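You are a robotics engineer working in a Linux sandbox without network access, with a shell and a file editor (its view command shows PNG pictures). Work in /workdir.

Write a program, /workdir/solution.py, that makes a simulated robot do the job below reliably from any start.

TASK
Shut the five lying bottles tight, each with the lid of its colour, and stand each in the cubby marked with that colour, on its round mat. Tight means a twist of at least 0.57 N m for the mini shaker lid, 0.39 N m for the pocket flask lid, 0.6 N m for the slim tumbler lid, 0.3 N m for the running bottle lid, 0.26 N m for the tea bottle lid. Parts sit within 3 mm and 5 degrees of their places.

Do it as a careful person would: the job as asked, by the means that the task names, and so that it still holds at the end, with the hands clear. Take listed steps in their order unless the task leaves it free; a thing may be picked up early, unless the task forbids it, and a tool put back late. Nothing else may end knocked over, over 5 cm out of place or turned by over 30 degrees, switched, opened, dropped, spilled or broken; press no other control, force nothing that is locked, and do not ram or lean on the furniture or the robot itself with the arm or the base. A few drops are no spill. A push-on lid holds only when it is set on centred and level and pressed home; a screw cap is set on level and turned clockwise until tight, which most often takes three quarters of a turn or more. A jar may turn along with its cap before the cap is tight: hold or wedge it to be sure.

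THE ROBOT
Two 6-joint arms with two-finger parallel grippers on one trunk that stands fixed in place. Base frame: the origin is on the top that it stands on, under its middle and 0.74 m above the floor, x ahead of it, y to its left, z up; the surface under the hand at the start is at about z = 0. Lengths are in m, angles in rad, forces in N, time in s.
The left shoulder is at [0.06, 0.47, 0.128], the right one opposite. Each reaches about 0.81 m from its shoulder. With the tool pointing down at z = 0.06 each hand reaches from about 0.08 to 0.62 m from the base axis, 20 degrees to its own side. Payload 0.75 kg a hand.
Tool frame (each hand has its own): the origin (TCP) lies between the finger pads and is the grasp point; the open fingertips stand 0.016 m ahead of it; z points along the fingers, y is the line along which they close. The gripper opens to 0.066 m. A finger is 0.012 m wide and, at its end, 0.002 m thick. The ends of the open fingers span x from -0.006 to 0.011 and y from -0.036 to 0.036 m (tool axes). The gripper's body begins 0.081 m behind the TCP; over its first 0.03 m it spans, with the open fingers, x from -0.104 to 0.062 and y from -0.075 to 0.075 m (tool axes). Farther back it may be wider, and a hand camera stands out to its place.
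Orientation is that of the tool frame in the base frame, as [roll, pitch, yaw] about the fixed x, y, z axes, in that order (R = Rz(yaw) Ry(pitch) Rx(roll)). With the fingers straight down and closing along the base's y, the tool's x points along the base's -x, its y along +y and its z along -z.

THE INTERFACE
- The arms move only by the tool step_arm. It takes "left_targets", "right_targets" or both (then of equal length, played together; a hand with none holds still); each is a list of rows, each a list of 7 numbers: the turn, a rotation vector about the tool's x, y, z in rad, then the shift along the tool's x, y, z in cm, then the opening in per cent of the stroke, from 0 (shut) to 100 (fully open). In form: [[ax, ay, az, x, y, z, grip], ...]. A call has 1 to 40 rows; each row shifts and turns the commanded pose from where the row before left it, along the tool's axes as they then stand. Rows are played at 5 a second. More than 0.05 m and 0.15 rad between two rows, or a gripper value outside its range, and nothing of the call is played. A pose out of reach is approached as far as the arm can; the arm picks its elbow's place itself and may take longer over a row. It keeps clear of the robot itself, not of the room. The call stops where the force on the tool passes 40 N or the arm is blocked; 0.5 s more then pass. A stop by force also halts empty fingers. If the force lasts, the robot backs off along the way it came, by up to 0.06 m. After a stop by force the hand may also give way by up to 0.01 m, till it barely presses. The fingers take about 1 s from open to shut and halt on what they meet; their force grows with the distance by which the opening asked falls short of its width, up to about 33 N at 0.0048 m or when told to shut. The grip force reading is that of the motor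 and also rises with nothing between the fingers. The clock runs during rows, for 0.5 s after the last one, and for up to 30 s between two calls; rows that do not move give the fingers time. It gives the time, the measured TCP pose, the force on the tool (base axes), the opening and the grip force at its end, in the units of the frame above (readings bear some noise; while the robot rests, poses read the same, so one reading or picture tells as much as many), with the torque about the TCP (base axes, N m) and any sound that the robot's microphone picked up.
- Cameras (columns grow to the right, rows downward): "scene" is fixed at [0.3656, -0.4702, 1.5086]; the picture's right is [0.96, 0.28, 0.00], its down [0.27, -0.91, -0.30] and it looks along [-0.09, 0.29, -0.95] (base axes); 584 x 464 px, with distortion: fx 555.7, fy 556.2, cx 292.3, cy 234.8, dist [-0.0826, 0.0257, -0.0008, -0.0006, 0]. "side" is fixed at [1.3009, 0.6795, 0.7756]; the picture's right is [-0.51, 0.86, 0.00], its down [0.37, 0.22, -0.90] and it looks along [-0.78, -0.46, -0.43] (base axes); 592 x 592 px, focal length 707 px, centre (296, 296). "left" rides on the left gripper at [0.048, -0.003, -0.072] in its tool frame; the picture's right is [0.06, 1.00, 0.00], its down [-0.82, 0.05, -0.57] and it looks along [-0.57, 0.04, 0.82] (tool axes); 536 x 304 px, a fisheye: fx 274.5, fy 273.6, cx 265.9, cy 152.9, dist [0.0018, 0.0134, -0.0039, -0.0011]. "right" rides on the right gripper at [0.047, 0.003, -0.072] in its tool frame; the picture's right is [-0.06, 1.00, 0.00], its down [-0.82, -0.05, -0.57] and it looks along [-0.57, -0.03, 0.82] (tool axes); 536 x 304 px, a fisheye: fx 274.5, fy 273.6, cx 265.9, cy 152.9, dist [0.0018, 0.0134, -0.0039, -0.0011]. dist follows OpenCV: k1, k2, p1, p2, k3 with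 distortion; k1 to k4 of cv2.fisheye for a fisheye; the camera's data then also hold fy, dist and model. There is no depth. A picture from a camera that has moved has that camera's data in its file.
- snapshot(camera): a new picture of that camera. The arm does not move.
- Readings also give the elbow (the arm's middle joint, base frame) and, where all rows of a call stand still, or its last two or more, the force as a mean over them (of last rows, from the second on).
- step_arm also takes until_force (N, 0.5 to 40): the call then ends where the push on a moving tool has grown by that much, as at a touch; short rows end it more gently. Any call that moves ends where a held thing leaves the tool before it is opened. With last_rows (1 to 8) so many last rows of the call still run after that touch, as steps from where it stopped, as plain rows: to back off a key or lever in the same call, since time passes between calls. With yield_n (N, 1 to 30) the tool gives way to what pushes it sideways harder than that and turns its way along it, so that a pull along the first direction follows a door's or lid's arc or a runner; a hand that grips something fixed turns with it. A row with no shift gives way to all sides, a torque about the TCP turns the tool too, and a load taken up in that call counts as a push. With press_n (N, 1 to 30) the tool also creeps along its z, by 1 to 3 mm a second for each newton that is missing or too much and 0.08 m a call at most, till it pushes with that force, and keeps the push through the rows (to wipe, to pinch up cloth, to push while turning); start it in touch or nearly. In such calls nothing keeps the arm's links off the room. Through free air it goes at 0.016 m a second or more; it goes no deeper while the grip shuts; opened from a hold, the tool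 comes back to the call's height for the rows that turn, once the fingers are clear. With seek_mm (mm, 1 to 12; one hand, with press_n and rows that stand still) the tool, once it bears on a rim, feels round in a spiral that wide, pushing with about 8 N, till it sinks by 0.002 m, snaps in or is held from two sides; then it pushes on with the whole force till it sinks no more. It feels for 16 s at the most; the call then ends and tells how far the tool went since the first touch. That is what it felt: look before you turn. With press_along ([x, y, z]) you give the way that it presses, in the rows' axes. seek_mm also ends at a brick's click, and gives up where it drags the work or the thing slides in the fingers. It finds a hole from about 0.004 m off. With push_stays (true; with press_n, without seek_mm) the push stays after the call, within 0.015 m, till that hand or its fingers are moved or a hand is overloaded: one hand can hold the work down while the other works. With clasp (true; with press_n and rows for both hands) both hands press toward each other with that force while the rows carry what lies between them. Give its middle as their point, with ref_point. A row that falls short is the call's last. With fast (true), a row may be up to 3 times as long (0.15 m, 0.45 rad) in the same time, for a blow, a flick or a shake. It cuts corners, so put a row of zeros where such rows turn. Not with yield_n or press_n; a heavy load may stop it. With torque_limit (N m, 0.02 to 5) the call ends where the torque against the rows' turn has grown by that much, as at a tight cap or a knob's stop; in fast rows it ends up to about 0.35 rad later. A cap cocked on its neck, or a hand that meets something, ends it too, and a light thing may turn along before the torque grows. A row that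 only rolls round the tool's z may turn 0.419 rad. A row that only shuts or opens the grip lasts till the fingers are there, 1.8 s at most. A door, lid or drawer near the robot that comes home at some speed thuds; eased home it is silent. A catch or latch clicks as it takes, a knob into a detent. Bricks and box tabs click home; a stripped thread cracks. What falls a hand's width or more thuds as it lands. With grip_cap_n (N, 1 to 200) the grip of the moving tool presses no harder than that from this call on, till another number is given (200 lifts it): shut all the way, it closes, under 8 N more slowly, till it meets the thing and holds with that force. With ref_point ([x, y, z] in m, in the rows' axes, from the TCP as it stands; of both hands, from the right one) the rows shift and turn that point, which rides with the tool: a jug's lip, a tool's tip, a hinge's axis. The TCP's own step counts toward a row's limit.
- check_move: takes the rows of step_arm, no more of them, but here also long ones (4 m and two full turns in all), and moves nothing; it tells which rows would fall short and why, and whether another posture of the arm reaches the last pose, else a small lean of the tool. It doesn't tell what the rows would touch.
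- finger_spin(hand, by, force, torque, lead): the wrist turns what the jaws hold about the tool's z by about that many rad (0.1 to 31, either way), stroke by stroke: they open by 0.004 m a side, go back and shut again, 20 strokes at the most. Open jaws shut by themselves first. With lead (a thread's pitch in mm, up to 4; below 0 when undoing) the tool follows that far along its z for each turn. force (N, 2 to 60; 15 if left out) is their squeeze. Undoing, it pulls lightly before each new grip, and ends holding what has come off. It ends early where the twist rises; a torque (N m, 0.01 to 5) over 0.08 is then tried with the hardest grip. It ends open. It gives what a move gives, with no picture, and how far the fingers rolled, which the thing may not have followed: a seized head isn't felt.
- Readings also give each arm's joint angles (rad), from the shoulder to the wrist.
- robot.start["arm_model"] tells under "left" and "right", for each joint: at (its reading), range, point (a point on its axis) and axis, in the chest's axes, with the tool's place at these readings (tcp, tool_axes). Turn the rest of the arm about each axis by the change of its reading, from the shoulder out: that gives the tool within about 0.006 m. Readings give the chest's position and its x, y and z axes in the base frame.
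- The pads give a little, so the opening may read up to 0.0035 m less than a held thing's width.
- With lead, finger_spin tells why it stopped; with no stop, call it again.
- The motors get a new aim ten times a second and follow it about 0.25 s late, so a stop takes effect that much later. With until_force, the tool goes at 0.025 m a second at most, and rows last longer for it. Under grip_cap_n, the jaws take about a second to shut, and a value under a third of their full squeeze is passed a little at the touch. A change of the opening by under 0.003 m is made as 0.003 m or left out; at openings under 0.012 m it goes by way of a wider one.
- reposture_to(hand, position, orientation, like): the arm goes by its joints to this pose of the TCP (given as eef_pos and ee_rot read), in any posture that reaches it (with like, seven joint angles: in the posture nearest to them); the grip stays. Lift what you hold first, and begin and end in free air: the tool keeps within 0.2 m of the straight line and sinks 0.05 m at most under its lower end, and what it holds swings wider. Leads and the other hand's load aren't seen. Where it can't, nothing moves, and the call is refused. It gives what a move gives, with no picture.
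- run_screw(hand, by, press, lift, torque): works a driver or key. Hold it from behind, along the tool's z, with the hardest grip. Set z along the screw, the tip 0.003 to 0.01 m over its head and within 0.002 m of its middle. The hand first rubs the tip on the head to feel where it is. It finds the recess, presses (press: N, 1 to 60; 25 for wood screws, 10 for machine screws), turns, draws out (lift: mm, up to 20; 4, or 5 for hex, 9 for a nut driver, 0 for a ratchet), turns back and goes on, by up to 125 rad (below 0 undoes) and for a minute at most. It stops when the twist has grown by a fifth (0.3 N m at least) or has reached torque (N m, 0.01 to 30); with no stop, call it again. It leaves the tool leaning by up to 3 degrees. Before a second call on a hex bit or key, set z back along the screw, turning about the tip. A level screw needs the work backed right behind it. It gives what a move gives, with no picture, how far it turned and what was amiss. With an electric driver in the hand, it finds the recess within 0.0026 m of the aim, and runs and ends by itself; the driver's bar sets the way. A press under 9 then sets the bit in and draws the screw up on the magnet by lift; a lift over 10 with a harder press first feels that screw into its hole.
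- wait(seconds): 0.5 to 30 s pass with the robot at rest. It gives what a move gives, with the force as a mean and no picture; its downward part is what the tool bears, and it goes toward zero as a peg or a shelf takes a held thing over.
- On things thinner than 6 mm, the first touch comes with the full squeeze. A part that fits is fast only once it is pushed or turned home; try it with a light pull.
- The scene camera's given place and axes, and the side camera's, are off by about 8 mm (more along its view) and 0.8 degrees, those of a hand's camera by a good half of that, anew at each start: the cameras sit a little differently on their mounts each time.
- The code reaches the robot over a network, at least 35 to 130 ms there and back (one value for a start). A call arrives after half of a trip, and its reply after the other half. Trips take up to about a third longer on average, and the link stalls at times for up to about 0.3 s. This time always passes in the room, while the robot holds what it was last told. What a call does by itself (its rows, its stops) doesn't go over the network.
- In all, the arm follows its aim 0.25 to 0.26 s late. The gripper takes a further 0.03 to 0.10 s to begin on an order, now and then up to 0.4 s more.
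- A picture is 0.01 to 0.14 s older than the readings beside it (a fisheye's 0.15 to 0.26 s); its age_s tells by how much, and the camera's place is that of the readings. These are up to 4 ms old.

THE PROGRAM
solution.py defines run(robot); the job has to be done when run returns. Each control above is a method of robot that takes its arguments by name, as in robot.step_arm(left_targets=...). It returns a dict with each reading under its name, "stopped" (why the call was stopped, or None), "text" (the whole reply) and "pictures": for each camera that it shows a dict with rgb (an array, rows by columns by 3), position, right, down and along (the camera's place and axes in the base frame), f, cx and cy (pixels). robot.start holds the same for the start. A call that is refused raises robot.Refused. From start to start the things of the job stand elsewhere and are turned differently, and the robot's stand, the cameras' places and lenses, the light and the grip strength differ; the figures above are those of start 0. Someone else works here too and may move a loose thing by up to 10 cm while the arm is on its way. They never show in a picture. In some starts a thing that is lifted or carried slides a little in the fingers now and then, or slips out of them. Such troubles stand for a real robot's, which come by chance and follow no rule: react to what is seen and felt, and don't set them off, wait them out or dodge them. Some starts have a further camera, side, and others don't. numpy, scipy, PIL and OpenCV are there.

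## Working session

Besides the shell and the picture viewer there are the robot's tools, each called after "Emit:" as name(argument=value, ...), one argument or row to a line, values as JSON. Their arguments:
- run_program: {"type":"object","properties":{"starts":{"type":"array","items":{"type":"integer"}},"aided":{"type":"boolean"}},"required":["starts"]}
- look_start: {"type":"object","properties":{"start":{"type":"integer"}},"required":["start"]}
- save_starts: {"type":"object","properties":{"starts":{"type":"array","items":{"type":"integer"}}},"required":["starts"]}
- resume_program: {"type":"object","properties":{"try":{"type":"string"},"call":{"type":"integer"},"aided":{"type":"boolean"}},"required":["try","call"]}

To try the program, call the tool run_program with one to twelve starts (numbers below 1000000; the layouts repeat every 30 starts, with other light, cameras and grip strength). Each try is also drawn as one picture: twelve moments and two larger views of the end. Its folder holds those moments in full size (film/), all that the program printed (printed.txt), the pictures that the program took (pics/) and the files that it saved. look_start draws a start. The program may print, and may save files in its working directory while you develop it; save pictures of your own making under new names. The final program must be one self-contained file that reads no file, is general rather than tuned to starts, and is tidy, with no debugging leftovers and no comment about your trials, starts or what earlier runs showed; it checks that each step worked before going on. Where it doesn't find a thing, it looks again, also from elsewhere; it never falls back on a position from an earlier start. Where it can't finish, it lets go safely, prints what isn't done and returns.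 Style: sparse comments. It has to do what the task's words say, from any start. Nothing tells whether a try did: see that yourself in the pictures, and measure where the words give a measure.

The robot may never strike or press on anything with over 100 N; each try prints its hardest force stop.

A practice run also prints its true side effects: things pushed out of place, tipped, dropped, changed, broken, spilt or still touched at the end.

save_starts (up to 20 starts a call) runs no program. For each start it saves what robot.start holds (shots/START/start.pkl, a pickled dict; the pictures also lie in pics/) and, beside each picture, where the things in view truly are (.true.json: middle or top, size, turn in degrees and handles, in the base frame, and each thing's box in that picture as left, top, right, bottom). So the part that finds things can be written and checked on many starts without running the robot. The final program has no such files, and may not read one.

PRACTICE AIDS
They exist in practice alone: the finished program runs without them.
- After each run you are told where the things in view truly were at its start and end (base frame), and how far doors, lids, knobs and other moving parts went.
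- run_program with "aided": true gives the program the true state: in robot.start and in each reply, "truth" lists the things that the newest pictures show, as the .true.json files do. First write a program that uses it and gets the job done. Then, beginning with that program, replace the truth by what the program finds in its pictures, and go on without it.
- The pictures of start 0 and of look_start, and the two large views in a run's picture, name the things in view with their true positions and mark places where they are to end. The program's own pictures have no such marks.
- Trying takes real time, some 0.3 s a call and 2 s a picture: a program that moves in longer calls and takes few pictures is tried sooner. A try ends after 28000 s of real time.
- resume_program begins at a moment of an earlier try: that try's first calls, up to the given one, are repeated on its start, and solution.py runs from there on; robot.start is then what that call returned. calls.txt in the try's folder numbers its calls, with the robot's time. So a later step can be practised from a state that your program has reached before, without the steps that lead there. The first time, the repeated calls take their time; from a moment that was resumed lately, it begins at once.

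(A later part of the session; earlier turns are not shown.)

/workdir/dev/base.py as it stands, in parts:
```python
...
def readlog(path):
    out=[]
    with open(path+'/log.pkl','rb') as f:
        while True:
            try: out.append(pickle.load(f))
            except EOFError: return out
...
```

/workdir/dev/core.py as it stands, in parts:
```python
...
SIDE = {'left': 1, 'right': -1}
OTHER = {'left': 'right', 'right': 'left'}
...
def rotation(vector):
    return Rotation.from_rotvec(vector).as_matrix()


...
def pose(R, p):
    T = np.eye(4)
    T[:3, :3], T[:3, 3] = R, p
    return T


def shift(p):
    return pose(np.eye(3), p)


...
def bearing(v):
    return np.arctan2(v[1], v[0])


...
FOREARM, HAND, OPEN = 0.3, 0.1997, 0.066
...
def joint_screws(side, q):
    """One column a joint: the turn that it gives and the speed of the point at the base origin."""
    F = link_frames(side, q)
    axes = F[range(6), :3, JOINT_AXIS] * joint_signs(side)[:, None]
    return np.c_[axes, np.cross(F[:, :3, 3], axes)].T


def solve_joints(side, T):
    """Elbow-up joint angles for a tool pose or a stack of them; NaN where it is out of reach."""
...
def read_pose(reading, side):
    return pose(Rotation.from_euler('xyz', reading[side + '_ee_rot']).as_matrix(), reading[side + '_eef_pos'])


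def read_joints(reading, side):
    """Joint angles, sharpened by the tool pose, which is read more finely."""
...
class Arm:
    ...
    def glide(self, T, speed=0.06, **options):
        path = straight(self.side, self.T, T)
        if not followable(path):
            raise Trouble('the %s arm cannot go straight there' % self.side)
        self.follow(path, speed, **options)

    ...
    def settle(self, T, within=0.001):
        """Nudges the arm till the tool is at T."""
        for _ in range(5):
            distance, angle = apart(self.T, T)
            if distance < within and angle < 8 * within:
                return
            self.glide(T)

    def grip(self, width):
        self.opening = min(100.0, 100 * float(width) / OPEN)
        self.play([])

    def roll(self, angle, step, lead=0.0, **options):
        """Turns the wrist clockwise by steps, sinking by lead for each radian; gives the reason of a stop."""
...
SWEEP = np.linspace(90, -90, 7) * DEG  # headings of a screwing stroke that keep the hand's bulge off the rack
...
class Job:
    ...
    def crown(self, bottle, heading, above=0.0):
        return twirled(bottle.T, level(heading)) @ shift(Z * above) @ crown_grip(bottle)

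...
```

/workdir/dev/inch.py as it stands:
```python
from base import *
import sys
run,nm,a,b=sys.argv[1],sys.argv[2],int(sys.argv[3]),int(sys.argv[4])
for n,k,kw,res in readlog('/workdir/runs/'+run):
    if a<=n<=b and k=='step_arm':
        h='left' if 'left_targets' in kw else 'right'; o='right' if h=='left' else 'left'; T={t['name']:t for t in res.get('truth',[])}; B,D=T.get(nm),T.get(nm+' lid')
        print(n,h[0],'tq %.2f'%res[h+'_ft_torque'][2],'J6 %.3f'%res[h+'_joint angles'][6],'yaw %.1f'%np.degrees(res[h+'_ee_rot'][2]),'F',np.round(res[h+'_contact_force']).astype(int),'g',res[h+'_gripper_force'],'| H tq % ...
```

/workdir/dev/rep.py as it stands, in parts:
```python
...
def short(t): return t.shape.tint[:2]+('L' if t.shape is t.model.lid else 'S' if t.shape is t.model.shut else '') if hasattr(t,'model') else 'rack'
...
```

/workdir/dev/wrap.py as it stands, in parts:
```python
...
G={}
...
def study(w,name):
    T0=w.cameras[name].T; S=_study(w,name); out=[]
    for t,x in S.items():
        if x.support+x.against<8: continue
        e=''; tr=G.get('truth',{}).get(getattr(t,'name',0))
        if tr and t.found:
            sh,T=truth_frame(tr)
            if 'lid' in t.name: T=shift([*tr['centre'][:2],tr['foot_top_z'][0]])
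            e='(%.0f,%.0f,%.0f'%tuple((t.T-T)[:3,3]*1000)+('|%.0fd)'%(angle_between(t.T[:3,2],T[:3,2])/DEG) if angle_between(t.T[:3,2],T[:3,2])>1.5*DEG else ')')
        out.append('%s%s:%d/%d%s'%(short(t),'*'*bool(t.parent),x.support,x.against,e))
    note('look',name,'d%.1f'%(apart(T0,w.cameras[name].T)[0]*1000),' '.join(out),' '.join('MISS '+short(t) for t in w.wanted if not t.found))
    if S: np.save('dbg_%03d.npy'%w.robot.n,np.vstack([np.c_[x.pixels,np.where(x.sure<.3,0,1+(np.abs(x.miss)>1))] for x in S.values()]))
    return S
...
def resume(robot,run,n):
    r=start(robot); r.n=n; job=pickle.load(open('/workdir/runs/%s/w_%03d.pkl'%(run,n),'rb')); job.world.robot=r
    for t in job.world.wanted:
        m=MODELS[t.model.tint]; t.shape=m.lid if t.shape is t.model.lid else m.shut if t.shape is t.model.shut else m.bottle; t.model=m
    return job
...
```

```bash
cd /workdir/dev; python3 inch.py 018_start1 "pocket flask" 320 342; echo; python3 inch.py 018_start2 "slim tumbler" 186 210; echo; python3 inch.py 018_start2 "pocket flask" 80 91
```

```text
320 r tq 0.13 J6 2.531 yaw 91.3 F [0 1 0] g 32.3 | H tq 0.02 [352 -29 118] | (-30.0, 0, [340, -32, 82]) (111.0, 147) 
321 r tq 0.10 J6 2.531 yaw 91.2 F [ 0  2 -2] g 0.2 | H tq 0.03 [351 -29 117] | (-30.0, 0, [340, -32, 82]) (111.0, 147) 
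322 r tq -0.09 J6 -0.599 yaw -89.5 F [-4 -6 -5] g 0.0 | H tq 0.00 [352 -29 117] | (-30.0, 0, [340, -32, 82]) (111.0, 147) 
323 r tq -0.12 J6 -0.609 yaw -88.8 F [ -8 -13  -5] g 0.1 | H tq 0.02 [352 -29 117] | (-30.0, 0, [340, -32, 82]) (111.0, 147) 
324 r tq 0.01 J6 -0.609 yaw -88.8 F [ -8 -13   0] g 32.9 | H tq -0.06 [352 -29 117] | (-30.0, 0, [341, -31, 82]) (111.0, 147) 
325 r tq -0.35 J6 2.241 yaw 108.0 F [-1 -1  1] g 32.7 | H tq 0.30 [351 -29 116] | (-27.0, 1, [341, -29, 81]) (-53.0, 144) STOP
326 r tq 0.30 J6 2.246 yaw 107.8 F [-7 -9  0] g 33.0 | H tq -0.06 [350 -29 116] | (-27.0, 1, [341, -28, 80]) (-53.0, 143) 
327 r tq 0.39 J6 2.264 yaw 106.7 F [6 8 5] g 32.9 | H tq -0.17 [350 -28 115] | (-28.0, 1, [341, -27, 80]) (-54.0, 143) 
328 r tq 0.54 J6 2.283 yaw 105.8 F [ -7 -11  -1] g 32.8 | H tq -0.41 [349 -29 116] | (-28.0, 1, [339, -28, 80]) (-55.0, 143) 
329 r tq 0.43 J6 2.311 yaw 104.2 F [2 4 1] g 33.1 | H tq -0.36 [349 -29 116] | (-29.0, 1, [340, -28, 80]) (-56.0, 143) 
330 r tq 0.47 J6 2.339 yaw 102.6 F [2 4 1] g 32.6 | H tq -0.38 [349 -29 116] | (-30.0, 1, [340, -27, 80]) (-58.0, 143) 
331 r tq 0.50 J6 2.368 yaw 100.9 F [3 5 2] g 32.6 | H tq -0.33 [348 -29 116] | (-31.0, 1, [339, -28, 80]) (-60.0, 143) 
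332 r tq 0.32 J6 2.402 yaw 99.0 F [ -7 -10  -1] g 33.2 | H tq -0.34 [348 -29 116] | (-32.0, 1, [339, -28, 80]) (-62.0, 143) 
333 r tq 0.47 J6 2.435 yaw 97.1 F [-2 -4  1] g 32.7 | H tq -0.43 [348 -29 115] | (-34.0, 1, [340, -27, 80]) (-63.0, 143) 
334 r tq 0.42 J6 2.463 yaw 95.5 F [-6 -9  0] g 32.7 | H tq -0.31 [347 -30 115] | (-36.0, 1, [339, -27, 80]) (-65.0, 143) 
335 r tq 0.43 J6 2.494 yaw 93.7 F [ 8 12  5] g 32.7 | H tq -0.50 [347 -30 115] | (-38.0, 1, [340, -26, 79]) (-67.0, 142) 
336 r tq 0.46 J6 2.525 yaw 91.9 F [-1  0 -1] g 32.6 | H tq -0.43 [347 -30 115] | (-39.0, 1, [340, -26, 79]) (-69.0, 142) 
337 r tq 0.42 J6 2.559 yaw 90.1 F [-2 -2  0] g 32.8 | H tq -0.35 [346 -30 115] | (-41.0, 1, [339, -25, 80]) (-70.0, 142) 
338 r tq 0.49 J6 2.588 yaw 88.4 F [0 0 0] g 33.5 | H tq -0.34 [346 -30 115] | (-43.0, 1, [339, -26, 80]) (-72.0, 142) 
339 r tq 0.53 J6 2.616 yaw 86.8 F [ 0 -1  0] g 32.2 | H tq -0.33 [346 -30 115] | (-44.0, 1, [339, -26, 80]) (-74.0, 143) 
340 r tq 0.61 J6 2.646 yaw 85.1 F [1 2 0] g 33.0 | H tq -0.36 [346 -30 115] | (-46.0, 1, [339, -27, 80]) (-75.0, 143) 
341 r tq 0.10 J6 2.658 yaw 84.2 F [4 5 3] g 0.0 | H tq -0.11 [352 -27 115] | (-45.0, 1, [345, -24, 80]) (-75.0, 142) 
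342 r tq 0.02 J6 2.662 yaw 84.6 F [-10 -13  -7] g 0.1 | H tq -0.08 [352 -27 115] | (-45.0, 1, [345, -24, 79]) (-74.0, 142) 

186 l tq -0.14 J6 2.553 yaw -92.4 F [  9 -15   3] g 0.0 | H tq -0.05 [349  11  86] | (-151.0, 1, [347, 12, 68]) (-7.0, 121) 
187 l tq -0.12 J6 2.574 yaw -91.2 F [ 12 -19   4] g 0.0 | H tq -0.04 [349  11  86] | (-151.0, 1, [347, 12, 68]) (-7.0, 121) 
188 l tq -0.11 J6 2.576 yaw -91.2 F [-2  3 -6] g 0.0 | H tq -0.08 [349  11  86] | (-151.0, 0, [347, 12, 68]) (-7.0, 121) 
189 l tq 0.05 J6 2.576 yaw -91.2 F [ 10 -17   3] g 0.2 | H tq -0.01 [349  11  86] | (-151.0, 0, [347, 12, 68]) (-7.0, 121) 
190 l tq 0.13 J6 2.571 yaw -91.6 F [ 4 -7  4] g 0.0 | H tq -0.05 [349  11  86] | (-151.0, 0, [347, 12, 68]) (-7.0, 121) 
191 l tq 0.09 J6 2.571 yaw -91.8 F [  5 -10   7] g 28.9 | H tq -0.03 [349  10  86] | (-151.0, 1, [347, 12, 68]) (-7.0, 121) 
192 l tq -0.57 J6 -0.234 yaw 107.3 F [-8 16 -6] g 28.5 | H tq 0.28 [346  12  87] | (-150.0, 2, [344, 13, 68]) (-168.0, 119) STOP
193 l tq -0.05 J6 -0.234 yaw 107.3 F [ 2 -2  3] g 28.6 | H tq 0.08 [346  12  86] | (-150.0, 2, [344, 13, 68]) (-168.0, 119) 
194 l tq 0.60 J6 -0.243 yaw 106.8 F [-3  4 -3] g 28.7 | H tq -0.30 [347  12  87] | (-151.0, 2, [345, 13, 68]) (-168.0, 119) 
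195 l tq 0.65 J6 -0.264 yaw 105.6 F [-2  0  0] g 28.4 | H tq -0.33 [347  12  87] | (-151.0, 2, [345, 13, 68]) (-169.0, 119) 
196 l tq 0.73 J6 -0.284 yaw 104.5 F [-2  1  0] g 28.4 | H tq -0.38 [347  12  87] | (-151.0, 2, [345, 13, 68]) (-170.0, 119) 
197 l tq 0.61 J6 -0.319 yaw 102.5 F [-1  0 -1] g 28.6 | H tq -0.36 [348  12  87] | (-152.0, 2, [345, 13, 68]) (-172.0, 119) 
198 l tq 0.82 J6 -0.340 yaw 101.2 F [  9 -16   7] g 28.8 | H tq -0.58 [348  12  87] | (-152.0, 2, [346, 13, 68]) (-174.0, 119) 
199 l tq 0.87 J6 -0.367 yaw 99.8 F [  8 -16   7] g 28.5 | H tq -0.61 [348  12  86] | (-152.0, 2, [346, 13, 68]) (-175.0, 119) 
200 l tq 0.74 J6 -0.400 yaw 97.9 F [ 3 -6  2] g 28.2 | H tq -0.55 [348  12  86] | (-153.0, 2, [347, 12, 68]) (-177.0, 119) 
201 l tq 0.91 J6 -0.422 yaw 96.6 F [-9 12 -6] g 29.1 | H tq -0.62 [348  13  87] | (-154.0, 1, [346, 13, 69]) (-178.0, 119) 
202 l tq 0.48 J6 -0.464 yaw 94.2 F [ 4 -8  3] g 28.5 | H tq -0.33 [347  13  87] | (-157.0, 1, [346, 12, 68]) (179.0, 119) 
203 l tq 0.57 J6 -0.496 yaw 92.4 F [-4  6 -3] g 28.6 | H tq -0.52 [346  14  87] | (-158.0, 1, [345, 12, 69]) (177.0, 120) 
204 l tq 0.52 J6 -0.529 yaw 90.5 F [-10  15  -7] g 28.7 | H tq -0.43 [345  15  87] | (-160.0, 1, [345, 12, 69]) (176.0, 120) 
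205 l tq 0.51 J6 -0.565 yaw 88.4 F [-6  8 -6] g 28.5 | H tq -0.28 [345  14  87] | (-162.0, 1, [345, 11, 69]) (173.0, 120) 
206 l tq 0.52 J6 -0.595 yaw 86.7 F [-9 13 -8] g 28.0 | H tq -0.40 [344  15  87] | (-164.0, 1, [345, 10, 69]) (172.0, 120) 
207 l tq 0.65 J6 -0.620 yaw 85.3 F [  5 -11   3] g 28.9 | H tq -0.56 [346  14  87] | (-165.0, 1, [346, 10, 69]) (170.0, 120) 
208 l tq 0.98 J6 -0.637 yaw 84.4 F [  7 -15   5] g 28.0 | H tq -0.64 [346  14  87] | (-166.0, 1, [347, 10, 69]) (170.0, 120) 
209 l tq 0.12 J6 -0.665 yaw 82.7 F [  5 -11   4] g 0.1 | H tq -0.19 [345  14  86] | (-165.0, 1, [346, 9, 68]) (170.0, 119) 
210 l tq 0.11 J6 -0.674 yaw 83.1 F [-11  17  -6] g 0.0 | H tq -0.13 [345  14  86] | (-165.0, 1, [346, 9, 68]) (170.0, 119) 

80 r tq -0.07 J6 -0.515 yaw -93.6 F [-5 -6 -4] g 0.1 | H tq -0.05 [322 -35  95] | (-31.0, 1, [339, -30, 81]) (-4.0, 146) 
81 r tq -0.11 J6 -0.522 yaw -93.2 F [-3 -5  1] g 0.1 | H tq -0.05 [322 -35  95] | (-31.0, 1, [339, -30, 81]) (-4.0, 146) 
82 r tq -0.13 J6 -0.522 yaw -93.1 F [ -7 -11   0] g 28.7 | H tq 0.01 [322 -35  94] | (-31.0, 0, [339, -30, 81]) (-4.0, 146) 
83 r tq -0.47 J6 2.389 yaw 100.1 F [2 5 2] g 28.8 | H tq 0.17 [322 -34  94] | (-35.0, 1, [341, -27, 80]) (-171.0, 143) STOP
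84 r tq 0.40 J6 2.393 yaw 99.9 F [ 0 -3 -1] g 29.0 | H tq -0.10 [322 -34  93] | (-35.0, 1, [341, -26, 80]) (-171.0, 143) 
85 r tq 0.53 J6 2.412 yaw 98.8 F [3 3 1] g 29.1 | H tq -0.22 [322 -34  93] | (-35.0, 1, [340, -26, 80]) (-172.0, 142) 
86 r tq 0.57 J6 2.435 yaw 97.5 F [2 3 2] g 28.3 | H tq -0.25 [322 -34  93] | (-35.0, 1, [340, -26, 80]) (-174.0, 142) 
87 r tq 0.58 J6 2.461 yaw 96.1 F [-4 -8 -3] g 29.4 | H tq -0.28 [321 -34  93] | (-35.0, 1, [340, -26, 80]) (-175.0, 142) 
88 r tq 0.61 J6 2.480 yaw 94.9 F [-2 -6 -2] g 28.9 | H tq -0.33 [321 -34  93] | (-35.0, 1, [340, -26, 80]) (-176.0, 142) 
89 r tq 0.62 J6 2.510 yaw 93.2 F [-1 -3 -1] g 29.0 | H tq -0.38 [321 -34  93] | (-36.0, 1, [340, -26, 80]) (-178.0, 142) 
90 r tq 0.11 J6 2.529 yaw 92.2 F [-2 -3 -2] g 0.0 | H tq -0.05 [321 -34  93] | (-36.0, 1, [340, -26, 80]) (-178.0, 142) 
91 r tq 0.01 J6 2.529 yaw 92.1 F [-10 -14  -6] g 0.1 | H tq -0.02 [321 -34  93] | (-36.0, 1, [340, -26, 80]) (-178.0, 142) 
```

```bash
cd /workdir/dev; cat > kp.py <<'EOF'
from core import *
from base import readlog
np.set_printoptions(precision=2,suppress=True,linewidth=200)
D=[];Tq=[]
for run in ('018_start1','018_start2','018_start6'):
    L=readlog('/workdir/runs/'+run); prev={h:L[0][3] for h in SIDE}; cmd={h:None for h in SIDE}; last={}
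    for n,k,kw,res in L[1:]:
        if k!='step_arm': continue
        h='left' if 'left_targets' in kw else 'right'
        if cmd[h] is None: cmd[h]=read_pose(prev[h],h)
        for r in kw[h+'_targets']: cmd[h]=cmd[h]@pose(rotation(r[:3]),np.array(r[3:6])/100)
        T=read_pose(res,h); q=read_joints(res,h)
        if res['stopped'] or 'press_n' in kw: cmd[h]=T; last.pop(h,None); continue
        S=joint_screws(h,q); F=np.array(res[h+'_contact_force']); M=np.array(res[h+'_ft_torque'])+np.cross(T[:3,3],F)
        tau=-S.T@np.r_[M,F]; e=solve_joints(h,cmd[h])-q
        if h in last and np.abs(q-last[h][0]).max()<.1 and np.isfinite(e).all() and np.isfinite(last[h][1]).all(): D.append(e-last[h][1]); Tq.append(tau-last[h][2])
        last[h]=(q,e,tau)
D=np.array(D);Tq=np.array(Tq); print(len(D))
for j in range(6):
    k=D[:,j]@Tq[:,j]/(D[:,j]@D[:,j]); print(j+1,'Kp %.1f corr %.2f sd e %.1f mrad, resid %.3f Nm'%(k,np.corrcoef(D[:,j],Tq[:,j])[0,1],D[:,j].std()*1000,(Tq[:,j]-k*D[:,j]).std()/2**.5))
EOF
python3 kp.py
```

```text
986
1 Kp 42.4 corr 0.20 sd e 4.9 mrad, resid 0.702 Nm
2 Kp 69.7 corr 0.44 sd e 11.8 mrad, resid 1.197 Nm
3 Kp 193.9 corr 0.60 sd e 8.0 mrad, resid 1.470 Nm
4 Kp 33.4 corr 0.33 sd e 4.2 mrad, resid 0.289 Nm
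5 Kp 53.4 corr 0.13 sd e 5.0 mrad, resid 1.434 Nm
6 Kp 15.6 corr 0.69 sd e 6.1 mrad, resid 0.070 Nm
```

```bash
cd /workdir; cp dev/core.py dev/core_019.py; cat > dev/ex3.py <<'EOF'
from wrap import *
def experiment(robot,run,n,tint,side,variants):
    job=resume(robot,run,n); w=job.world; arm=job.arms[side]; hold=job.arms[OTHER[side]]; b=job.bottles[tint]; m=b.model
    def tr():
        T={t['name']:t for t in w.reading.get('truth',[])}; B,D=T.get(m.name),T.get(m.name+' lid')
        return 'B %s t%s %s rel %s z %s'%(B['yaw'],B['tilt'],[round(1000*c) for c in B['centre']],(D['yaw']-B['yaw'])%360,round(1000*D['foot_top_z'][0])) if B and D else ''
    def rep(*a):
        r=w.reading; print(G['r'].n,*a,'tw %.2f H %.2f'%(arm.twist,r[hold.side+'_ft_torque'][2]),'Fz %.0f'%r[side+'_contact_force'][2],'z %.1f'%(arm.T[2,3]*1000),tr(),r.get('sound') or '')
    def regrip(above=-0.002):
        arm.grip(OPEN); h=bearing(-arm.T[:3,0]); arm.settle(job.crown(b,h,above),0.002)
        arm.roll(h-SWEEP[0],0.35); arm.settle(job.crown(b,SWEEP[0],above),0.002); arm.grip(0)
    for k in range(6):
        regrip(max(0,m.travel-m.lead*k*3.1)-.002)
        s=arm.roll(bearing(-arm.T[:3,0])-SWEEP[-1],0.13,m.lead,torque_limit=.15); rep('stroke',bool(s))
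        if s: break
    for kind,press,limit in variants:
        regrip(); h=bearing(-arm.T[:3,0]); opt={}
        if kind=='d' and press: arm.glide(shift(-Z*press/1000)@arm.T); rep('  pressed')
        if kind=='n': opt={'press_n':press}
        s=arm.roll(.6,.02,0,torque_limit=limit,**opt); rep(kind,press,limit,'STOP' if s else 'none','turned %.2f'%(h-bearing(-arm.T[:3,0])))
        if s and limit==variants[0][2]: print(w.reading['text'][:300])
    arm.grip(OPEN); rep('end')
EOF
cat > solution.py <<'EOF'
import sys; sys.path.insert(0,'/workdir/dev')
from ex3 import *
def run(robot):
    experiment(robot,'018_start2',173,'cream','left',[('d',0,.4),('d',0,.5),('d',0,.6),('d',0,.7),('d',8,.7),('d',8,.8),('d',14,.8),('d',14,.9),('n',8,.9),('n',14,1.0)])
EOF
```

```text
(no output)
```

Emit:
resume_program(
  try="018_start2",
  call=173,
  aided=true,
)

```text
start 2: the program crashed; ended at 511 s after 94 calls; force stops 1, the hardest at 40 N; side effects: bottle cup is still touched; bottle cup/cap is still touched; picture: runs/019_start2/film.png
truly, at the start (base frame, m): mini shaker middle [0.336, -0.409, 0.028], turned 77.0 degrees; pocket flask middle [0.43, 0.309, 0.024], turned 84.0 degrees; slim tumbler middle [0.353, -0.227, 0.027], turned 84.0 degrees; running bottle middle [0.379, 0.4, 0.027], turned 95.0 degrees; tea bottle middle [0.371, -0.306, 0.026], turned 88.0 degrees; mini shaker lid middle [0.469, 0.028, 0.015], turned 80.0 degrees; pocket flask lid middle [0.375, -0.095, 0.016], turned 86.0 degrees; slim tumbler lid middle [0.38, 0.104, 0.014], turned 81.0 degrees; running bottle lid middle [0.451, -0.042, 0.018], turned 92.0 degrees; tea bottle lid middle [0.429, 0.211, 0.014], turned 89.0 degrees
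truly, at the end (base frame, m): mini shaker middle [0.336, -0.409, 0.028], turned 77.0 degrees; pocket flask middle [0.222, -0.601, 0.079], turned 69.0 degrees; slim tumbler middle [0.327, 0.005, 0.072], turned 100.0 degrees; running bottle middle [0.379, 0.4, 0.027], turned 95.0 degrees; tea bottle middle [0.371, -0.306, 0.026], turned 88.0 degrees; mini shaker lid middle [0.469, 0.028, 0.015], turned 80.0 degrees; pocket flask lid middle [0.222, -0.601, 0.158], turned -73.0 degrees; slim tumbler lid middle [0.319, 0.016, 0.136], turned -176.0 degrees; running bottle lid middle [0.451, -0.042, 0.018], turned 92.0 degrees; tea bottle lid middle [0.429, 0.211, 0.014], turned 89.0 degrees
19 
218 d 0 0.7 STOP turned 0.06 tw -0.03 H -0.03 Fz -5 z 141.6 B -149.0 t0 [340, 14, 68] rel 84.0 z 119 
222   pressed tw 0.03 H -0.15 Fz 6 z 141.4 B -149.0 t1 [340, 14, 68] rel 84.0 z 119 
223 d 8 0.7 none turned 0.58 tw 0.60 H -0.48 Fz 2 z 141.9 B 178.0 t2 [339, 10, 68] rel 84.0 z 119 
237   pressed tw 0.09 H -0.09 Fz 9 z 145.2 B 178.0 t7 [338, 10, 70] rel 83.0 z 117 
238 d 8 0.8 STOP turned 0.25 tw -0.29 H 0.02 Fz -1 z 145.3 B 165.0 t7 [337, 9, 71] rel 82.0 z 117 
249   pressed tw 0.06 H -0.22 Fz 6 z 144.7 B 166.0 t9 [331, 12, 71] rel 82.0 z 116 
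250 d 14 0.8 none turned 0.57 tw 0.81 H -0.67 Fz -0 z 144.9 B 134.0 t8 [329, 11, 71] rel 82.0 z 117 
264   pressed tw 0.37 H -0.02 Fz 10 z 144.2 B 134.0 t11 [334, 5, 72] rel 83.0 z 117 
265 d 14 0.9 none turned 0.58 tw 0.91 H -0.88 Fz -1 z 144.8 B 100.0 t9 [326, 6, 71] rel 83.0 z 117 
Traceback (most recent call last):
  File "solution.py", line 4, in run
    experiment(robot,'018_start2',173,'cream','left',[('d',0,.4),('d',0,.5),('d',0,.6),('d',0,.7),('d',8,.7),('d',8,.8),('d',14,.8),('d',14,.9),('n',8,.9),('n',14,1.0)])
    ~~~~~~~~~~^^^^^^^^^^^^^^^^^^^^^^^^^^^^^^^^^^^^^^^^^^^^^^^^^^^^^^^^^^^^^^^^^^^^^^^^^^^^^^^^^^^^^^^^^^^^^^^^^^^^^^^^^^^^^^^^^^^^^^^^^^^^^^^^^^^^^^^^^^^^^^^^^^^^^^^^^^^
  File "/workdir/dev/ex3.py", line 17, in experiment
    regrip(); h=bearing(-arm.T[:3,0]); opt={}
    ~~~~~~^^
  File "/workdir/dev/ex3.py", line 10, in regrip
    arm.grip(OPEN); h=bearing(-arm.T[:3,0]); arm.settle(job.crown(b,h,above),0.002)
                                             ~~~~~~~~~~^^^^^^^^^^^^^^^^^^^^^^^^^^^^
  File "/workdir/dev/core.py", line 942, in settle
    self.glide(T)
    ~~~~~~~~~~^^^
  File "/workdir/dev/wrap.py", line 47, in glide
    _glide(a,T,*x,**k); note('  glide',a.side[0],diff(T,a.T).round(1),'q3 %.2f'%a.q[2])
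    ~~~~~~^^^^^^^^^^^^
  File "/workdir/dev/core.py", line 930, in glide
    self.follow(path, speed, **options)
    ~~~~~~~~~~~^^^^^^^^^^^^^^^^^^^^^^^^
  File "/workdir/dev/core.py", line 924, in follow
    raise Trouble('the %s arm was stopped: %s' % (self.side, stopped))
core.Trouble: the left arm was stopped: stopped in row 4 (left hand): the force on the tool passed its limit at 40 N (the readings are from after the stop); the commanded pose is now the measured one
```

```bash
cd /workdir; grep -v "^ " runs/019_start2/printed.txt | cut -c1-220 | head -30; cd dev; python3 - <<'EOF'
from base import *
for n,k,kw,res in readlog('/workdir/runs/019_start2'):
    if k=='step_arm' and n>=38:
        T={t['name']:t for t in res.get('truth',[])}; B,D=T.get('slim tumbler'),T.get('slim tumbler lid'); R=np.array(kw['left_targets'])
        print(n+173,'rows',len(R),'rz %.2f'%R[:,2].sum(),'g',int(R[-1,6]),'w%.1f'%(res['left_width']*1000),(np.array(res['left_eef_pos'])*1000).round().astype(int),'F',np.round(res['left_contact_force']).astype(int),'H',(np.array(res['right_eef_pos'])*1000).round().astype(int),'%.1f'%(res['right_width']*1000),B and (B['yaw'],B['tilt'],[round(1000*c) for c in B['centre']],round(1000*B['foot_top_z'][0])),'STOP'*bool(res['stopped']))
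EOF
```

```text
181 stroke False tw 0.21 H -0.10 Fz -1 z 146.6 B -150.0 t1 [342, 15, 69] rel 72.0 z 125 
185 stroke False tw 0.18 H -0.07 Fz -2 z 147.1 B -150.0 t0 [342, 15, 69] rel 252.0 z 123 
190 stroke True tw -0.09 H 0.02 Fz 3 z 142.5 B -146.0 t0 [341, 14, 68] rel 90.0 z 120 
197 d 0 0.4 STOP turned 0.05 tw -0.02 H 0.04 Fz -6 z 142.9 B -148.0 t0 [341, 13, 68] rel 90.0 z 119 
clock: 391.7
left_eef_pos: [0.3424, 0.012, 0.1416]
left_ee_rot: [-3.073, 0.059, -1.642]
left_contact_force: [-6.1, 11.4, -5.5]
left_ft_torque: [-0.18, 0.0, -0.02]
left_width: 0.0548
left_gripper_force: 28.7
left_joint angles: [1.051, 0.712, 0.0, 0.778, -0.089, 1.662, 2.539]
left_elbow: [0.1799, 0.26
204 d 0 0.5 STOP turned 0.03 tw -0.31 H 0.08 Fz -6 z 142.6 B -149.0 t0 [341, 13, 68] rel 89.0 z 119 
209 d 0 0.6 STOP turned 0.03 tw 0.01 H 0.06 Fz -4 z 141.9 B -149.0 t0 [340, 14, 68] rel 87.0 z 119 
218 d 0 0.7 STOP turned 0.06 tw -0.03 H -0.03 Fz -5 z 141.6 B -149.0 t0 [340, 14, 68] rel 84.0 z 119 
222   pressed tw 0.03 H -0.15 Fz 6 z 141.4 B -149.0 t1 [340, 14, 68] rel 84.0 z 119 
223 d 8 0.7 none turned 0.58 tw 0.60 H -0.48 Fz 2 z 141.9 B 178.0 t2 [339, 10, 68] rel 84.0 z 119 
237   pressed tw 0.09 H -0.09 Fz 9 z 145.2 B 178.0 t7 [338, 10, 70] rel 83.0 z 117 
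238 d 8 0.8 STOP turned 0.25 tw -0.29 H 0.02 Fz -1 z 145.3 B 165.0 t7 [337, 9, 71] rel 82.0 z 117 
249   pressed tw 0.06 H -0.22 Fz 6 z 144.7 B 166.0 t9 [331, 12, 71] rel 82.0 z 116 
250 d 14 0.8 none turned 0.57 tw 0.81 H -0.67 Fz -0 z 144.9 B 134.0 t8 [329, 11, 71] rel 82.0 z 117 
264   pressed tw 0.37 H -0.02 Fz 10 z 144.2 B 134.0 t11 [334, 5, 72] rel 83.0 z 117 
265 d 14 0.9 none turned 0.58 tw 0.91 H -0.88 Fz -1 z 144.8 B 100.0 t9 [326, 6, 71] rel 83.0 z 117 
Traceback (most recent call last):
core.Trouble: the left arm was stopped: stopped in row 4 (left hand): the force on the tool passed its limit at 40 N (the readings are from after the stop); the commanded pose is now the measured one
347 rows 1 rz 0.00 g 100 w66.0 [348  10 145] F [ 5 -8  3] H [348  11  86] 52.0 (-151.0, 0, [345, 12, 68], 0) 
348 rows 4 rz -0.00 g 100 w66.0 [346  13 150] F [-11  16  -5] H [348  11  86] 52.0 (-151.0, 0, [345, 12, 68], 0) 
349 rows 3 rz -0.00 g 100 w66.0 [349  10 146] F [-11  18  -5] H [348  11  86] 52.0 (-151.0, 0, [345, 12, 68], 0) 
350 rows 5 rz -1.22 g 100 w66.0 [350  10 144] F [  6 -12   4] H [348  11  86] 52.0 (-151.0, 0, [345, 12, 68], 0) 
351 rows 3 rz -0.00 g 100 w66.0 [349  11 142] F [ 11 -18   4] H [348  11  86] 52.0 (-151.0, 0, [345, 12, 68], 0) 
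352 rows 3 rz 0.00 g 100 w66.0 [349  12 146] F [  9 -14   3] H [348  11  86] 52.0 (-151.0, 0, [345, 12, 68], 0) 
353 rows 1 rz 0.00 g 0 w54.8 [348  11 146] F [ 12 -19   4] H [348  11  86] 52.0 (-151.0, 0, [346, 12, 68], 0) 
354 rows 26 rz 3.15 g 0 w54.8 [344  12 145] F [-1  0 -1] H [344  14  88] 52.0 (-150.0, 1, [342, 15, 69], 1) 
355 rows 1 rz 0.00 g 100 w65.8 [347  13 146] F [ 1 -1 -4] H [346  12  87] 52.0 (-150.0, 0, [343, 13, 68], 1) 
356 rows 10 rz -3.14 g 100 w65.8 [347  12 147] F [  7 -10   2] H [346  12  86] 52.0 (-150.0, 0, [344, 13, 68], 0) 
357 rows 1 rz 0.00 g 0 w55.0 [345  13 147] F [ 5 -8  0] H [347  12  87] 52.0 (-150.0, 0, [344, 13, 68], 0) 
358 rows 26 rz 3.14 g 0 w55.0 [344  11 146] F [ 5 -8 -2] H [345  14  87] 52.0 (-150.0, 0, [342, 15, 69], 1) 
359 rows 1 rz 0.00 g 100 w66.0 [344  13 146] F [ 2 -4 -2] H [346  13  87] 52.0 (-150.0, 0, [343, 14, 68], 1) 
360 rows 3 rz 0.00 g 100 w66.0 [346  13 142] F [  4 -10   2] H [346  13  86] 52.0 (-150.0, 0, [343, 14, 68], 0) 
361 rows 10 rz -3.14 g 100 w66.0 [346  14 142] F [-5  8 -4] H [346  12  86] 52.0 (-150.0, 0, [343, 13, 68], 0) 
362 rows 1 rz 0.00 g 0 w54.8 [346  14 143] F [ 2 -4  0] H [347  12  86] 52.0 (-150.0, 0, [344, 13, 68], 0) 
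363 rows 26 rz 3.15 g 0 w54.8 [343  10 141] F [ 4 -8  3] H [342  15  87] 51.6 (-146.0, 0, [341, 14, 68], 1) STOP
364 rows 1 rz 0.00 g 100 w66.0 [343  10 140] F [ 3 -6  1] H [342  15  87] 51.2 (-146.0, 0, [341, 14, 68], 0) 
365 rows 3 rz 0.00 g 100 w66.0 [342  17 145] F [ 12 -19   3] H [342  15  87] 51.2 (-146.0, 0, [341, 14, 68], 0) 
366 rows 3 rz 0.00 g 100 w66.0 [341  17 146] F [-9 17 -5] H [342  15  86] 51.2 (-146.0, 0, [341, 14, 68], 0) 
367 rows 3 rz 0.01 g 100 w66.0 [341  14 142] F [-9 16 -4] H [342  15  86] 51.2 (-146.0, 0, [341, 14, 68], 0) 
368 rows 9 rz -2.77 g 100 w66.0 [341  14 142] F [-9 17 -5] H [342  15  86] 51.2 (-146.0, 0, [341, 14, 68], 0) 
369 rows 1 rz 0.00 g 0 w54.8 [342  12 142] F [2 0 3] H [342  15  86] 51.2 (-146.0, 0, [341, 14, 68], 0) 
370 rows 32 rz 0.60 g 0 w54.8 [342  12 142] F [-6 11 -6] H [342  15  86] 51.0 (-148.0, 0, [341, 13, 68], 0) STOP
371 rows 1 rz 0.00 g 100 w66.0 [342  13 142] F [-7 12 -4] H [342  15  86] 51.0 (-148.0, 0, [341, 13, 68], 0) 
372 rows 3 rz -0.00 g 100 w66.0 [342  13 145] F [ 10 -19   4] H [342  15  86] 51.0 (-148.0, 0, [341, 13, 68], 0) 
373 rows 3 rz 0.00 g 100 w66.0 [342  15 143] F [ 2 -5  4] H [342  15  86] 51.0 (-148.0, 0, [341, 13, 68], 0) 
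374 rows 3 rz 0.01 g 100 w66.0 [342  15 142] F [-1  2  2] H [342  15  86] 51.0 (-148.0, 0, [341, 13, 68], 0) 
375 rows 2 rz -0.05 g 100 w66.0 [342  15 142] F [-2  5  1] H [342  15  86] 51.0 (-148.0, 0, [341, 13, 68], 0) 
376 rows 1 rz 0.00 g 0 w55.0 [342  15 142] F [ 1 -2  5] H [342  15  86] 51.0 (-148.0, 0, [341, 13, 68], 0) 
377 rows 32 rz 0.61 g 0 w55.0 [342  15 142] F [-7 14 -6] H [341  16  86] 50.8 (-149.0, 0, [341, 13, 68], 0) STOP
378 rows 1 rz 0.00 g 100 w66.0 [342  16 142] F [-7 13 -4] H [341  16  86] 50.8 (-149.0, 0, [341, 13, 68], 0) 
379 rows 3 rz 0.00 g 100 w66.0 [342  14 142] F [ 3 -6  3] H [341  16  86] 50.8 (-149.0, 0, [341, 13, 68], 0) 
380 rows 2 rz -0.04 g 100 w66.0 [341  13 141] F [ 4 -9  4] H [341  16  86] 50.8 (-149.0, 0, [341, 13, 68], 0) 
381 rows 1 rz 0.00 g 0 w55.0 [341  14 141] F [ 5 -7  5] H [341  16  86] 50.8 (-149.0, 0, [340, 14, 68], 0) 
382 rows 32 rz 0.60 g 0 w55.0 [342  14 141] F [-5 10 -4] H [341  16  86] 50.8 (-149.0, 0, [340, 14, 68], 0) STOP
383 rows 1 rz 0.00 g 100 w66.0 [341  15 141] F [-5  7 -2] H [341  16  86] 50.8 (-149.0, 0, [340, 14, 68], 0) 
384 rows 2 rz -0.02 g 100 w66.0 [342  13 140] F [ 2 -4  2] H [341  16  86] 50.8 (-149.0, 0, [340, 14, 68], 0) 
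385 rows 3 rz 0.00 g 100 w66.0 [340  18 141] F [ 3 -4 -3] H [341  16  86] 50.8 (-149.0, 0, [340, 14, 68], 0) 
386 rows 3 rz 0.00 g 100 w66.0 [342  14 144] F [ 11 -19   4] H [341  16  86] 50.8 (-149.0, 0, [340, 14, 68], 0) 
387 rows 3 rz 0.01 g 100 w66.0 [340  17 142] F [-8 16 -5] H [341  16  86] 50.8 (-149.0, 0, [340, 14, 68], 0) 
388 rows 3 rz 0.00 g 100 w66.0 [341  14 142] F [ 4 -6  3] H [341  16  86] 50.8 (-149.0, 0, [340, 14, 68], 0) 
389 rows 3 rz 0.00 g 100 w66.0 [339  17 140] F [-6 11 -3] H [341  16  86] 50.8 (-149.0, 0, [340, 14, 68], 0) 
390 rows 1 rz 0.00 g 0 w54.8 [341  17 140] F [-4  8  0] H [340  16  86] 50.8 (-149.0, 0, [340, 14, 68], 0) 
391 rows 32 rz 0.60 g 0 w54.8 [342  17 140] F [-6 10 -5] H [341  17  86] 50.8 (-149.0, 0, [340, 14, 68], 0) STOP
392 rows 1 rz 0.00 g 100 w65.8 [342  18 140] F [-6 10 -5] H [340  17  86] 50.8 (-149.0, 0, [340, 14, 68], 0) 
393 rows 2 rz -0.06 g 100 w65.8 [342  17 140] F [ 0  1 -1] H [340  17  86] 50.8 (-149.0, 0, [340, 14, 68], 0) 
394 rows 1 rz 0.00 g 0 w54.8 [342  17 140] F [ 2 -2  1] H [341  17  86] 50.8 (-149.0, 0, [340, 14, 68], 0) 
395 rows 4 rz -0.00 g 0 w54.8 [341  17 140] F [  9 -15   6] H [340  17  86] 50.8 (-149.0, 1, [340, 14, 68], 0) 
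396 rows 32 rz 0.60 g 0 w54.6 [342  14 141] F [  8 -15   2] H [335  21  87] 48.8 (178.0, 2, [339, 10, 68], 0) 
397 rows 1 rz 0.00 g 100 w65.8 [341  16 140] F [  6 -12   3] H [337  19  87] 48.8 (178.0, 2, [341, 8, 68], 0) 
398 rows 3 rz 0.00 g 100 w66.0 [338  19 143] F [ 0  4 -2] H [334  20  88] 48.8 (178.0, 4, [339, 10, 69], -1) 
399 rows 3 rz -0.01 g 100 w66.0 [338  19 143] F [ 2 -2  1] H [334  21  88] 48.8 (178.0, 4, [339, 10, 69], -1) 
400 rows 3 rz 0.00 g 100 w66.0 [338  19 143] F [ 5 -4  3] H [334  21  88] 48.8 (178.0, 4, [339, 10, 69], -1) 
401 rows 3 rz 0.00 g 100 w66.0 [337  19 143] F [-3 10 -2] H [334  21  88] 48.8 (178.0, 4, [339, 10, 69], -1) 
402 rows 3 rz 0.00 g 100 w66.0 [337  19 143] F [ 3 -1  5] H [334  21  88] 48.8 (178.0, 4, [338, 10, 69], -1) 
403 rows 3 rz -0.59 g 100 w66.0 [330  14 142] F [ 1 -1  2] H [331  23  88] 48.8 (178.0, 6, [336, 11, 70], -1) 
404 rows 4 rz -0.02 g 100 w65.8 [330  21 139] F [ 10 -17   3] H [331  23  88] 48.8 (178.0, 6, [336, 11, 70], -1) 
405 rows 3 rz -0.00 g 100 w65.8 [330  22 140] F [  9 -16   0] H [331  22  88] 48.8 (178.0, 6, [336, 11, 70], -1) 
406 rows 3 rz 0.01 g 100 w65.8 [330  22 140] F [ 4 -9 -3] H [331  22  88] 48.8 (178.0, 6, [336, 11, 70], -1) 
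407 rows 3 rz 0.00 g 100 w65.6 [332  22 145] F [  7 -13   2] H [333  21  88] 48.8 (178.0, 6, [338, 10, 70], -1) 
408 rows 3 rz 0.00 g 100 w65.8 [332  21 144] F [ 1 -2  1] H [334  21  88] 48.8 (178.0, 6, [338, 9, 70], -1) 
409 rows 1 rz 0.00 g 0 w55.2 [336  22 144] F [ 5 -6  3] H [333  21  88] 48.8 (178.0, 7, [338, 10, 70], -1) 
410 rows 4 rz 0.00 g 0 w55.2 [335  22 144] F [  9 -13   9] H [333  21  88] 48.8 (178.0, 7, [338, 10, 70], -1) 
411 rows 32 rz 0.60 g 0 w55.2 [338  23 144] F [-2  5 -1] H [330  24  88] 48.0 (165.0, 7, [337, 9, 71], -1) STOP
412 rows 1 rz 0.00 g 100 w66.0 [338  24 144] F [-4  9 -3] H [330  24  88] 48.0 (165.0, 7, [337, 9, 71], -1) 
413 rows 4 rz -0.00 g 100 w66.0 [333  24 146] F [-8 14 -4] H [330  24  88] 48.0 (165.0, 7, [337, 9, 71], -1) 
414 rows 3 rz 0.01 g 100 w66.0 [333  24 146] F [1 1 4] H [330  24  88] 48.0 (165.0, 7, [337, 9, 71], -1) 
415 rows 3 rz 0.01 g 100 w66.0 [333  24 144] F [ 3 -2  6] H [329  24  88] 48.0 (165.0, 8, [337, 9, 71], -1) 
416 rows 3 rz 0.01 g 100 w66.0 [333  24 141] F [ 5 -5  6] H [329  24  88] 48.0 (165.0, 8, [336, 9, 71], -1) 
417 rows 2 rz -0.24 g 100 w66.0 [329  23 138] F [0 2 1] H [328  25  88] 48.0 (165.0, 8, [335, 10, 71], -2) 
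418 rows 3 rz -0.00 g 100 w66.0 [328  24 138] F [ 12 -18   3] H [327  25  88] 48.0 (165.0, 8, [334, 10, 71], -2) 
419 rows 3 rz -0.01 g 100 w66.0 [327  25 139] F [  8 -13   0] H [326  26  88] 48.0 (166.0, 8, [333, 11, 71], -2) 
420 rows 3 rz -0.00 g 100 w66.0 [327  25 143] F [ 6 -7 -2] H [326  26  88] 48.0 (166.0, 8, [333, 11, 71], -2) 
421 rows 1 rz 0.00 g 0 w54.8 [330  25 144] F [1 1 0] H [324  26  89] 48.0 (166.0, 8, [332, 12, 71], -1) 
422 rows 4 rz 0.00 g 0 w54.8 [329  26 144] F [ 5 -6  6] H [324  26  88] 48.0 (166.0, 9, [331, 12, 71], -2) 
423 rows 32 rz 0.61 g 0 w54.8 [333  24 144] F [ 2 -2  0] H [318  31  88] 46.8 (134.0, 8, [329, 11, 71], -1) 
424 rows 1 rz 0.00 g 100 w66.0 [330  24 141] F [  7 -10   5] H [320  29  88] 46.8 (134.0, 7, [330, 9, 70], -1) 
425 rows 4 rz 0.00 g 100 w66.0 [323  30 144] F [  9 -12   1] H [314  32  89] 46.8 (135.0, 11, [326, 12, 71], -1) 
426 rows 3 rz -0.00 g 100 w66.0 [323  30 145] F [ 6 -4  4] H [314  32  89] 46.6 (135.0, 11, [326, 12, 71], -1) 
427 rows 3 rz -0.00 g 100 w66.0 [322  30 145] F [ 0  9 -1] H [314  33  89] 46.6 (135.0, 11, [325, 12, 72], -1) 
428 rows 3 rz 0.00 g 100 w66.0 [322  30 145] F [ 9 -5  9] H [314  33  89] 46.6 (135.0, 11, [325, 12, 72], -1) 
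429 rows 3 rz 0.00 g 100 w66.0 [322  30 145] F [6 2 8] H [314  33  89] 46.6 (135.0, 11, [325, 12, 72], -1) 
430 rows 3 rz -0.59 g 100 w65.8 [325  38 136] F [8 3 4] H [325  27  89] 46.6 (134.0, 11, [336, 6, 72], -1) 
431 rows 4 rz -0.00 g 100 w66.0 [326  33 131] F [-4 19 -4] H [326  26  89] 46.6 (134.0, 11, [337, 5, 72], -1) 
432 rows 4 rz 0.02 g 100 w66.0 [327  29 133] F [ 0 12 -9] H [326  24  88] 46.6 (134.0, 11, [338, 4, 72], -1) 
433 rows 4 rz 0.02 g 100 w66.0 [328  28 137] F [  2   8 -10] H [326  24  89] 46.6 (134.0, 11, [337, 3, 72], 0) 
434 rows 4 rz 0.01 g 100 w66.0 [327  26 141] F [10 -5 -6] H [325  25  89] 46.6 (134.0, 11, [336, 5, 72], -1) 
435 rows 3 rz -0.01 g 100 w65.8 [328  24 143] F [ 22 -21  -2] H [326  26  88] 46.6 (134.0, 11, [337, 5, 71], -1) 
436 rows 1 rz 0.00 g 0 w55.2 [328  25 144] F [14 -6 -4] H [321  27  89] 46.6 (134.0, 11, [333, 6, 72], 0) 
437 rows 4 rz 0.00 g 0 w55.2 [329  25 143] F [ 19 -15  10] H [323  26  88] 46.6 (134.0, 11, [334, 5, 72], -1) 
438 rows 32 rz 0.60 g 0 w55.2 [330  23 144] F [ 7  1 -1] H [311  33  88] 45.2 (100.0, 9, [326, 6, 71], -1) 
439 rows 1 rz 0.00 g 100 w66.0 [328  24 144] F [13 -6  4] H [314  30  88] 45.2 (100.0, 10, [329, 3, 71], -1) 
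440 rows 4 rz 0.01 g 100 w66.0 [324  27 146] F [-6  9 -4] H [310  32  87] 45.2 (100.0, 12, [327, 5, 72], -2) STOP
```

```bash
cd /workdir
python3 - <<'EOF'
s=open('/workdir/dev/ex3.py').read()
a=s.index("    for kind,press,limit in variants:")
s=s[:a]+'''    for step,press,limit in variants:
        regrip(); h=bearing(-arm.T[:3,0])
        if press: arm.glide(shift(-Z*press/1000)@arm.T); rep('  pressed')
        s=arm.roll(.3,step,0,torque_limit=limit); rep(step,press,limit,'STOP' if s else 'none','turned %.2f'%(h-bearing(-arm.T[:3,0])),'hw %.1f'%(hold.width*1000))
    arm.grip(OPEN); rep('end')
'''
open('/workdir/dev/ex3.py','w').write(s)
EOF
cat > solution.py <<'EOF'
import sys; sys.path.insert(0,'/workdir/dev')
from ex3 import *
def run(robot):
    try: experiment(robot,'018_start1',310,'blue','right',[(.02,0,.3),(.02,0,.35),(.02,0,.4),(.02,0,.45),(.02,0,.5),(.04,0,.5),(.04,0,.55),(.02,10,.55),(.02,10,.6)])
    except Trouble as e: print(e)
EOF
```

```text
(no output)
```

Emit:
resume_program(
  try="018_start1",
  call=310,
  aided=true,
)

```text
start 1: the program ran to its end; ended at 729 s after 76 calls; force stops 1, the hardest at 40 N; side effects: bottle flask is still touched; picture: runs/020_start1/film.png
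truly, at the start (base frame, m): mini shaker middle [0.433, -0.413, 0.028], turned 99.0 degrees; pocket flask middle [0.381, 0.29, 0.024], turned 93.0 degrees; slim tumbler middle [0.412, -0.194, 0.027], turned 94.0 degrees; running bottle middle [0.301, 0.434, 0.027], turned 109.0 degrees; tea bottle middle [0.377, -0.298, 0.026], turned 89.0 degrees; mini shaker lid middle [0.393, 0.043, 0.015], turned 102.0 degrees; pocket flask lid middle [0.389, -0.118, 0.016], turned 95.0 degrees; slim tumbler lid middle [0.385, 0.137, 0.014], turned 91.0 degrees; running bottle lid middle [0.478, 0.022, 0.018], turned 106.0 degrees; tea bottle lid middle [0.426, 0.221, 0.014], turned 90.0 degrees
truly, at the end (base frame, m): mini shaker middle [0.214, 0.129, 0.085], turned 156.0 degrees; pocket flask middle [0.318, -0.031, 0.08], turned -47.0 degrees; slim tumbler middle [0.412, -0.194, 0.027], turned 94.0 degrees; running bottle middle [0.301, 0.434, 0.027], turned 109.0 degrees; tea bottle middle [0.223, -0.002, 0.087], turned -97.0 degrees; mini shaker lid middle [0.214, 0.129, 0.156], turned -34.0 degrees; pocket flask lid middle [0.318, -0.029, 0.159], turned -13.0 degrees; slim tumbler lid middle [0.385, 0.137, 0.014], turned 91.0 degrees; running bottle lid middle [0.478, 0.022, 0.018], turned 106.0 degrees; tea bottle lid middle [0.223, -0.002, 0.16], turned 112.0 degrees
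315 stroke False tw 0.17 H -0.04 Fz 0 z 177.1 B -30.0 t1 [341, -31, 82] rel 30.0 z 148 
319 stroke False tw 0.15 H -0.09 Fz -1 z 174.9 B -30.0 t0 [340, -32, 82] rel 210.0 z 147 
323 stroke True tw -0.29 H 0.34 Fz 1 z 175.1 B -25.0 t1 [339, -31, 83] rel 42.0 z 145 
330 0.02 0 0.3 STOP turned 0.06 hw 44.1 tw -0.08 H 0.10 Fz -0 z 171.2 B -29.0 t1 [337, -30, 81] rel 42.0 z 143 
337 0.02 0 0.35 STOP turned 0.02 hw 44.1 tw -0.10 H 0.14 Fz 1 z 169.7 B -29.0 t2 [334, -30, 80] rel 41.0 z 142 
344 0.02 0 0.4 STOP turned 0.02 hw 44.1 tw -0.15 H 0.12 Fz 2 z 168.8 B -30.0 t2 [333, -30, 80] rel 41.0 z 142 
350 0.02 0 0.45 STOP turned 0.02 hw 44.1 tw -0.47 H 0.15 Fz -1 z 169.3 B -30.0 t2 [330, -31, 80] rel 39.0 z 142 
357 0.02 0 0.5 STOP turned 0.02 hw 44.0 tw -0.32 H 0.26 Fz -0 z 171.7 B -31.0 t2 [328, -31, 80] rel 39.0 z 142 
363 0.04 0 0.5 STOP turned 0.05 hw 43.9 tw -0.32 H 0.16 Fz 0 z 168.2 B -33.0 t2 [325, -31, 80] rel 38.0 z 142 
370 0.04 0 0.55 STOP turned 0.05 hw 43.7 tw -0.32 H 0.37 Fz 1 z 170.1 B -35.0 t2 [322, -32, 80] rel 37.0 z 142 
377   pressed tw 0.05 H 0.24 Fz 14 z 169.3 B -35.0 t2 [321, -31, 80] rel 37.0 z 142 
378 0.02 10 0.55 STOP turned 0.10 hw 43.2 tw -0.08 H 0.01 Fz 2 z 169.3 B -40.0 t2 [321, -31, 80] rel 37.0 z 142 
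384   pressed tw 0.20 H 0.15 Fz 14 z 172.2 B -40.0 t2 [318, -32, 80] rel 36.0 z 142 
385 0.02 10 0.6 none turned 0.29 hw 42.7 tw 0.48 H -0.26 Fz 12 z 172.2 B -47.0 t1 [318, -30, 80] rel 34.0 z 142 
386 end tw 0.07 H -0.17 Fz 2 z 166.3 B -47.0 t1 [318, -31, 80] rel 34.0 z 142
```

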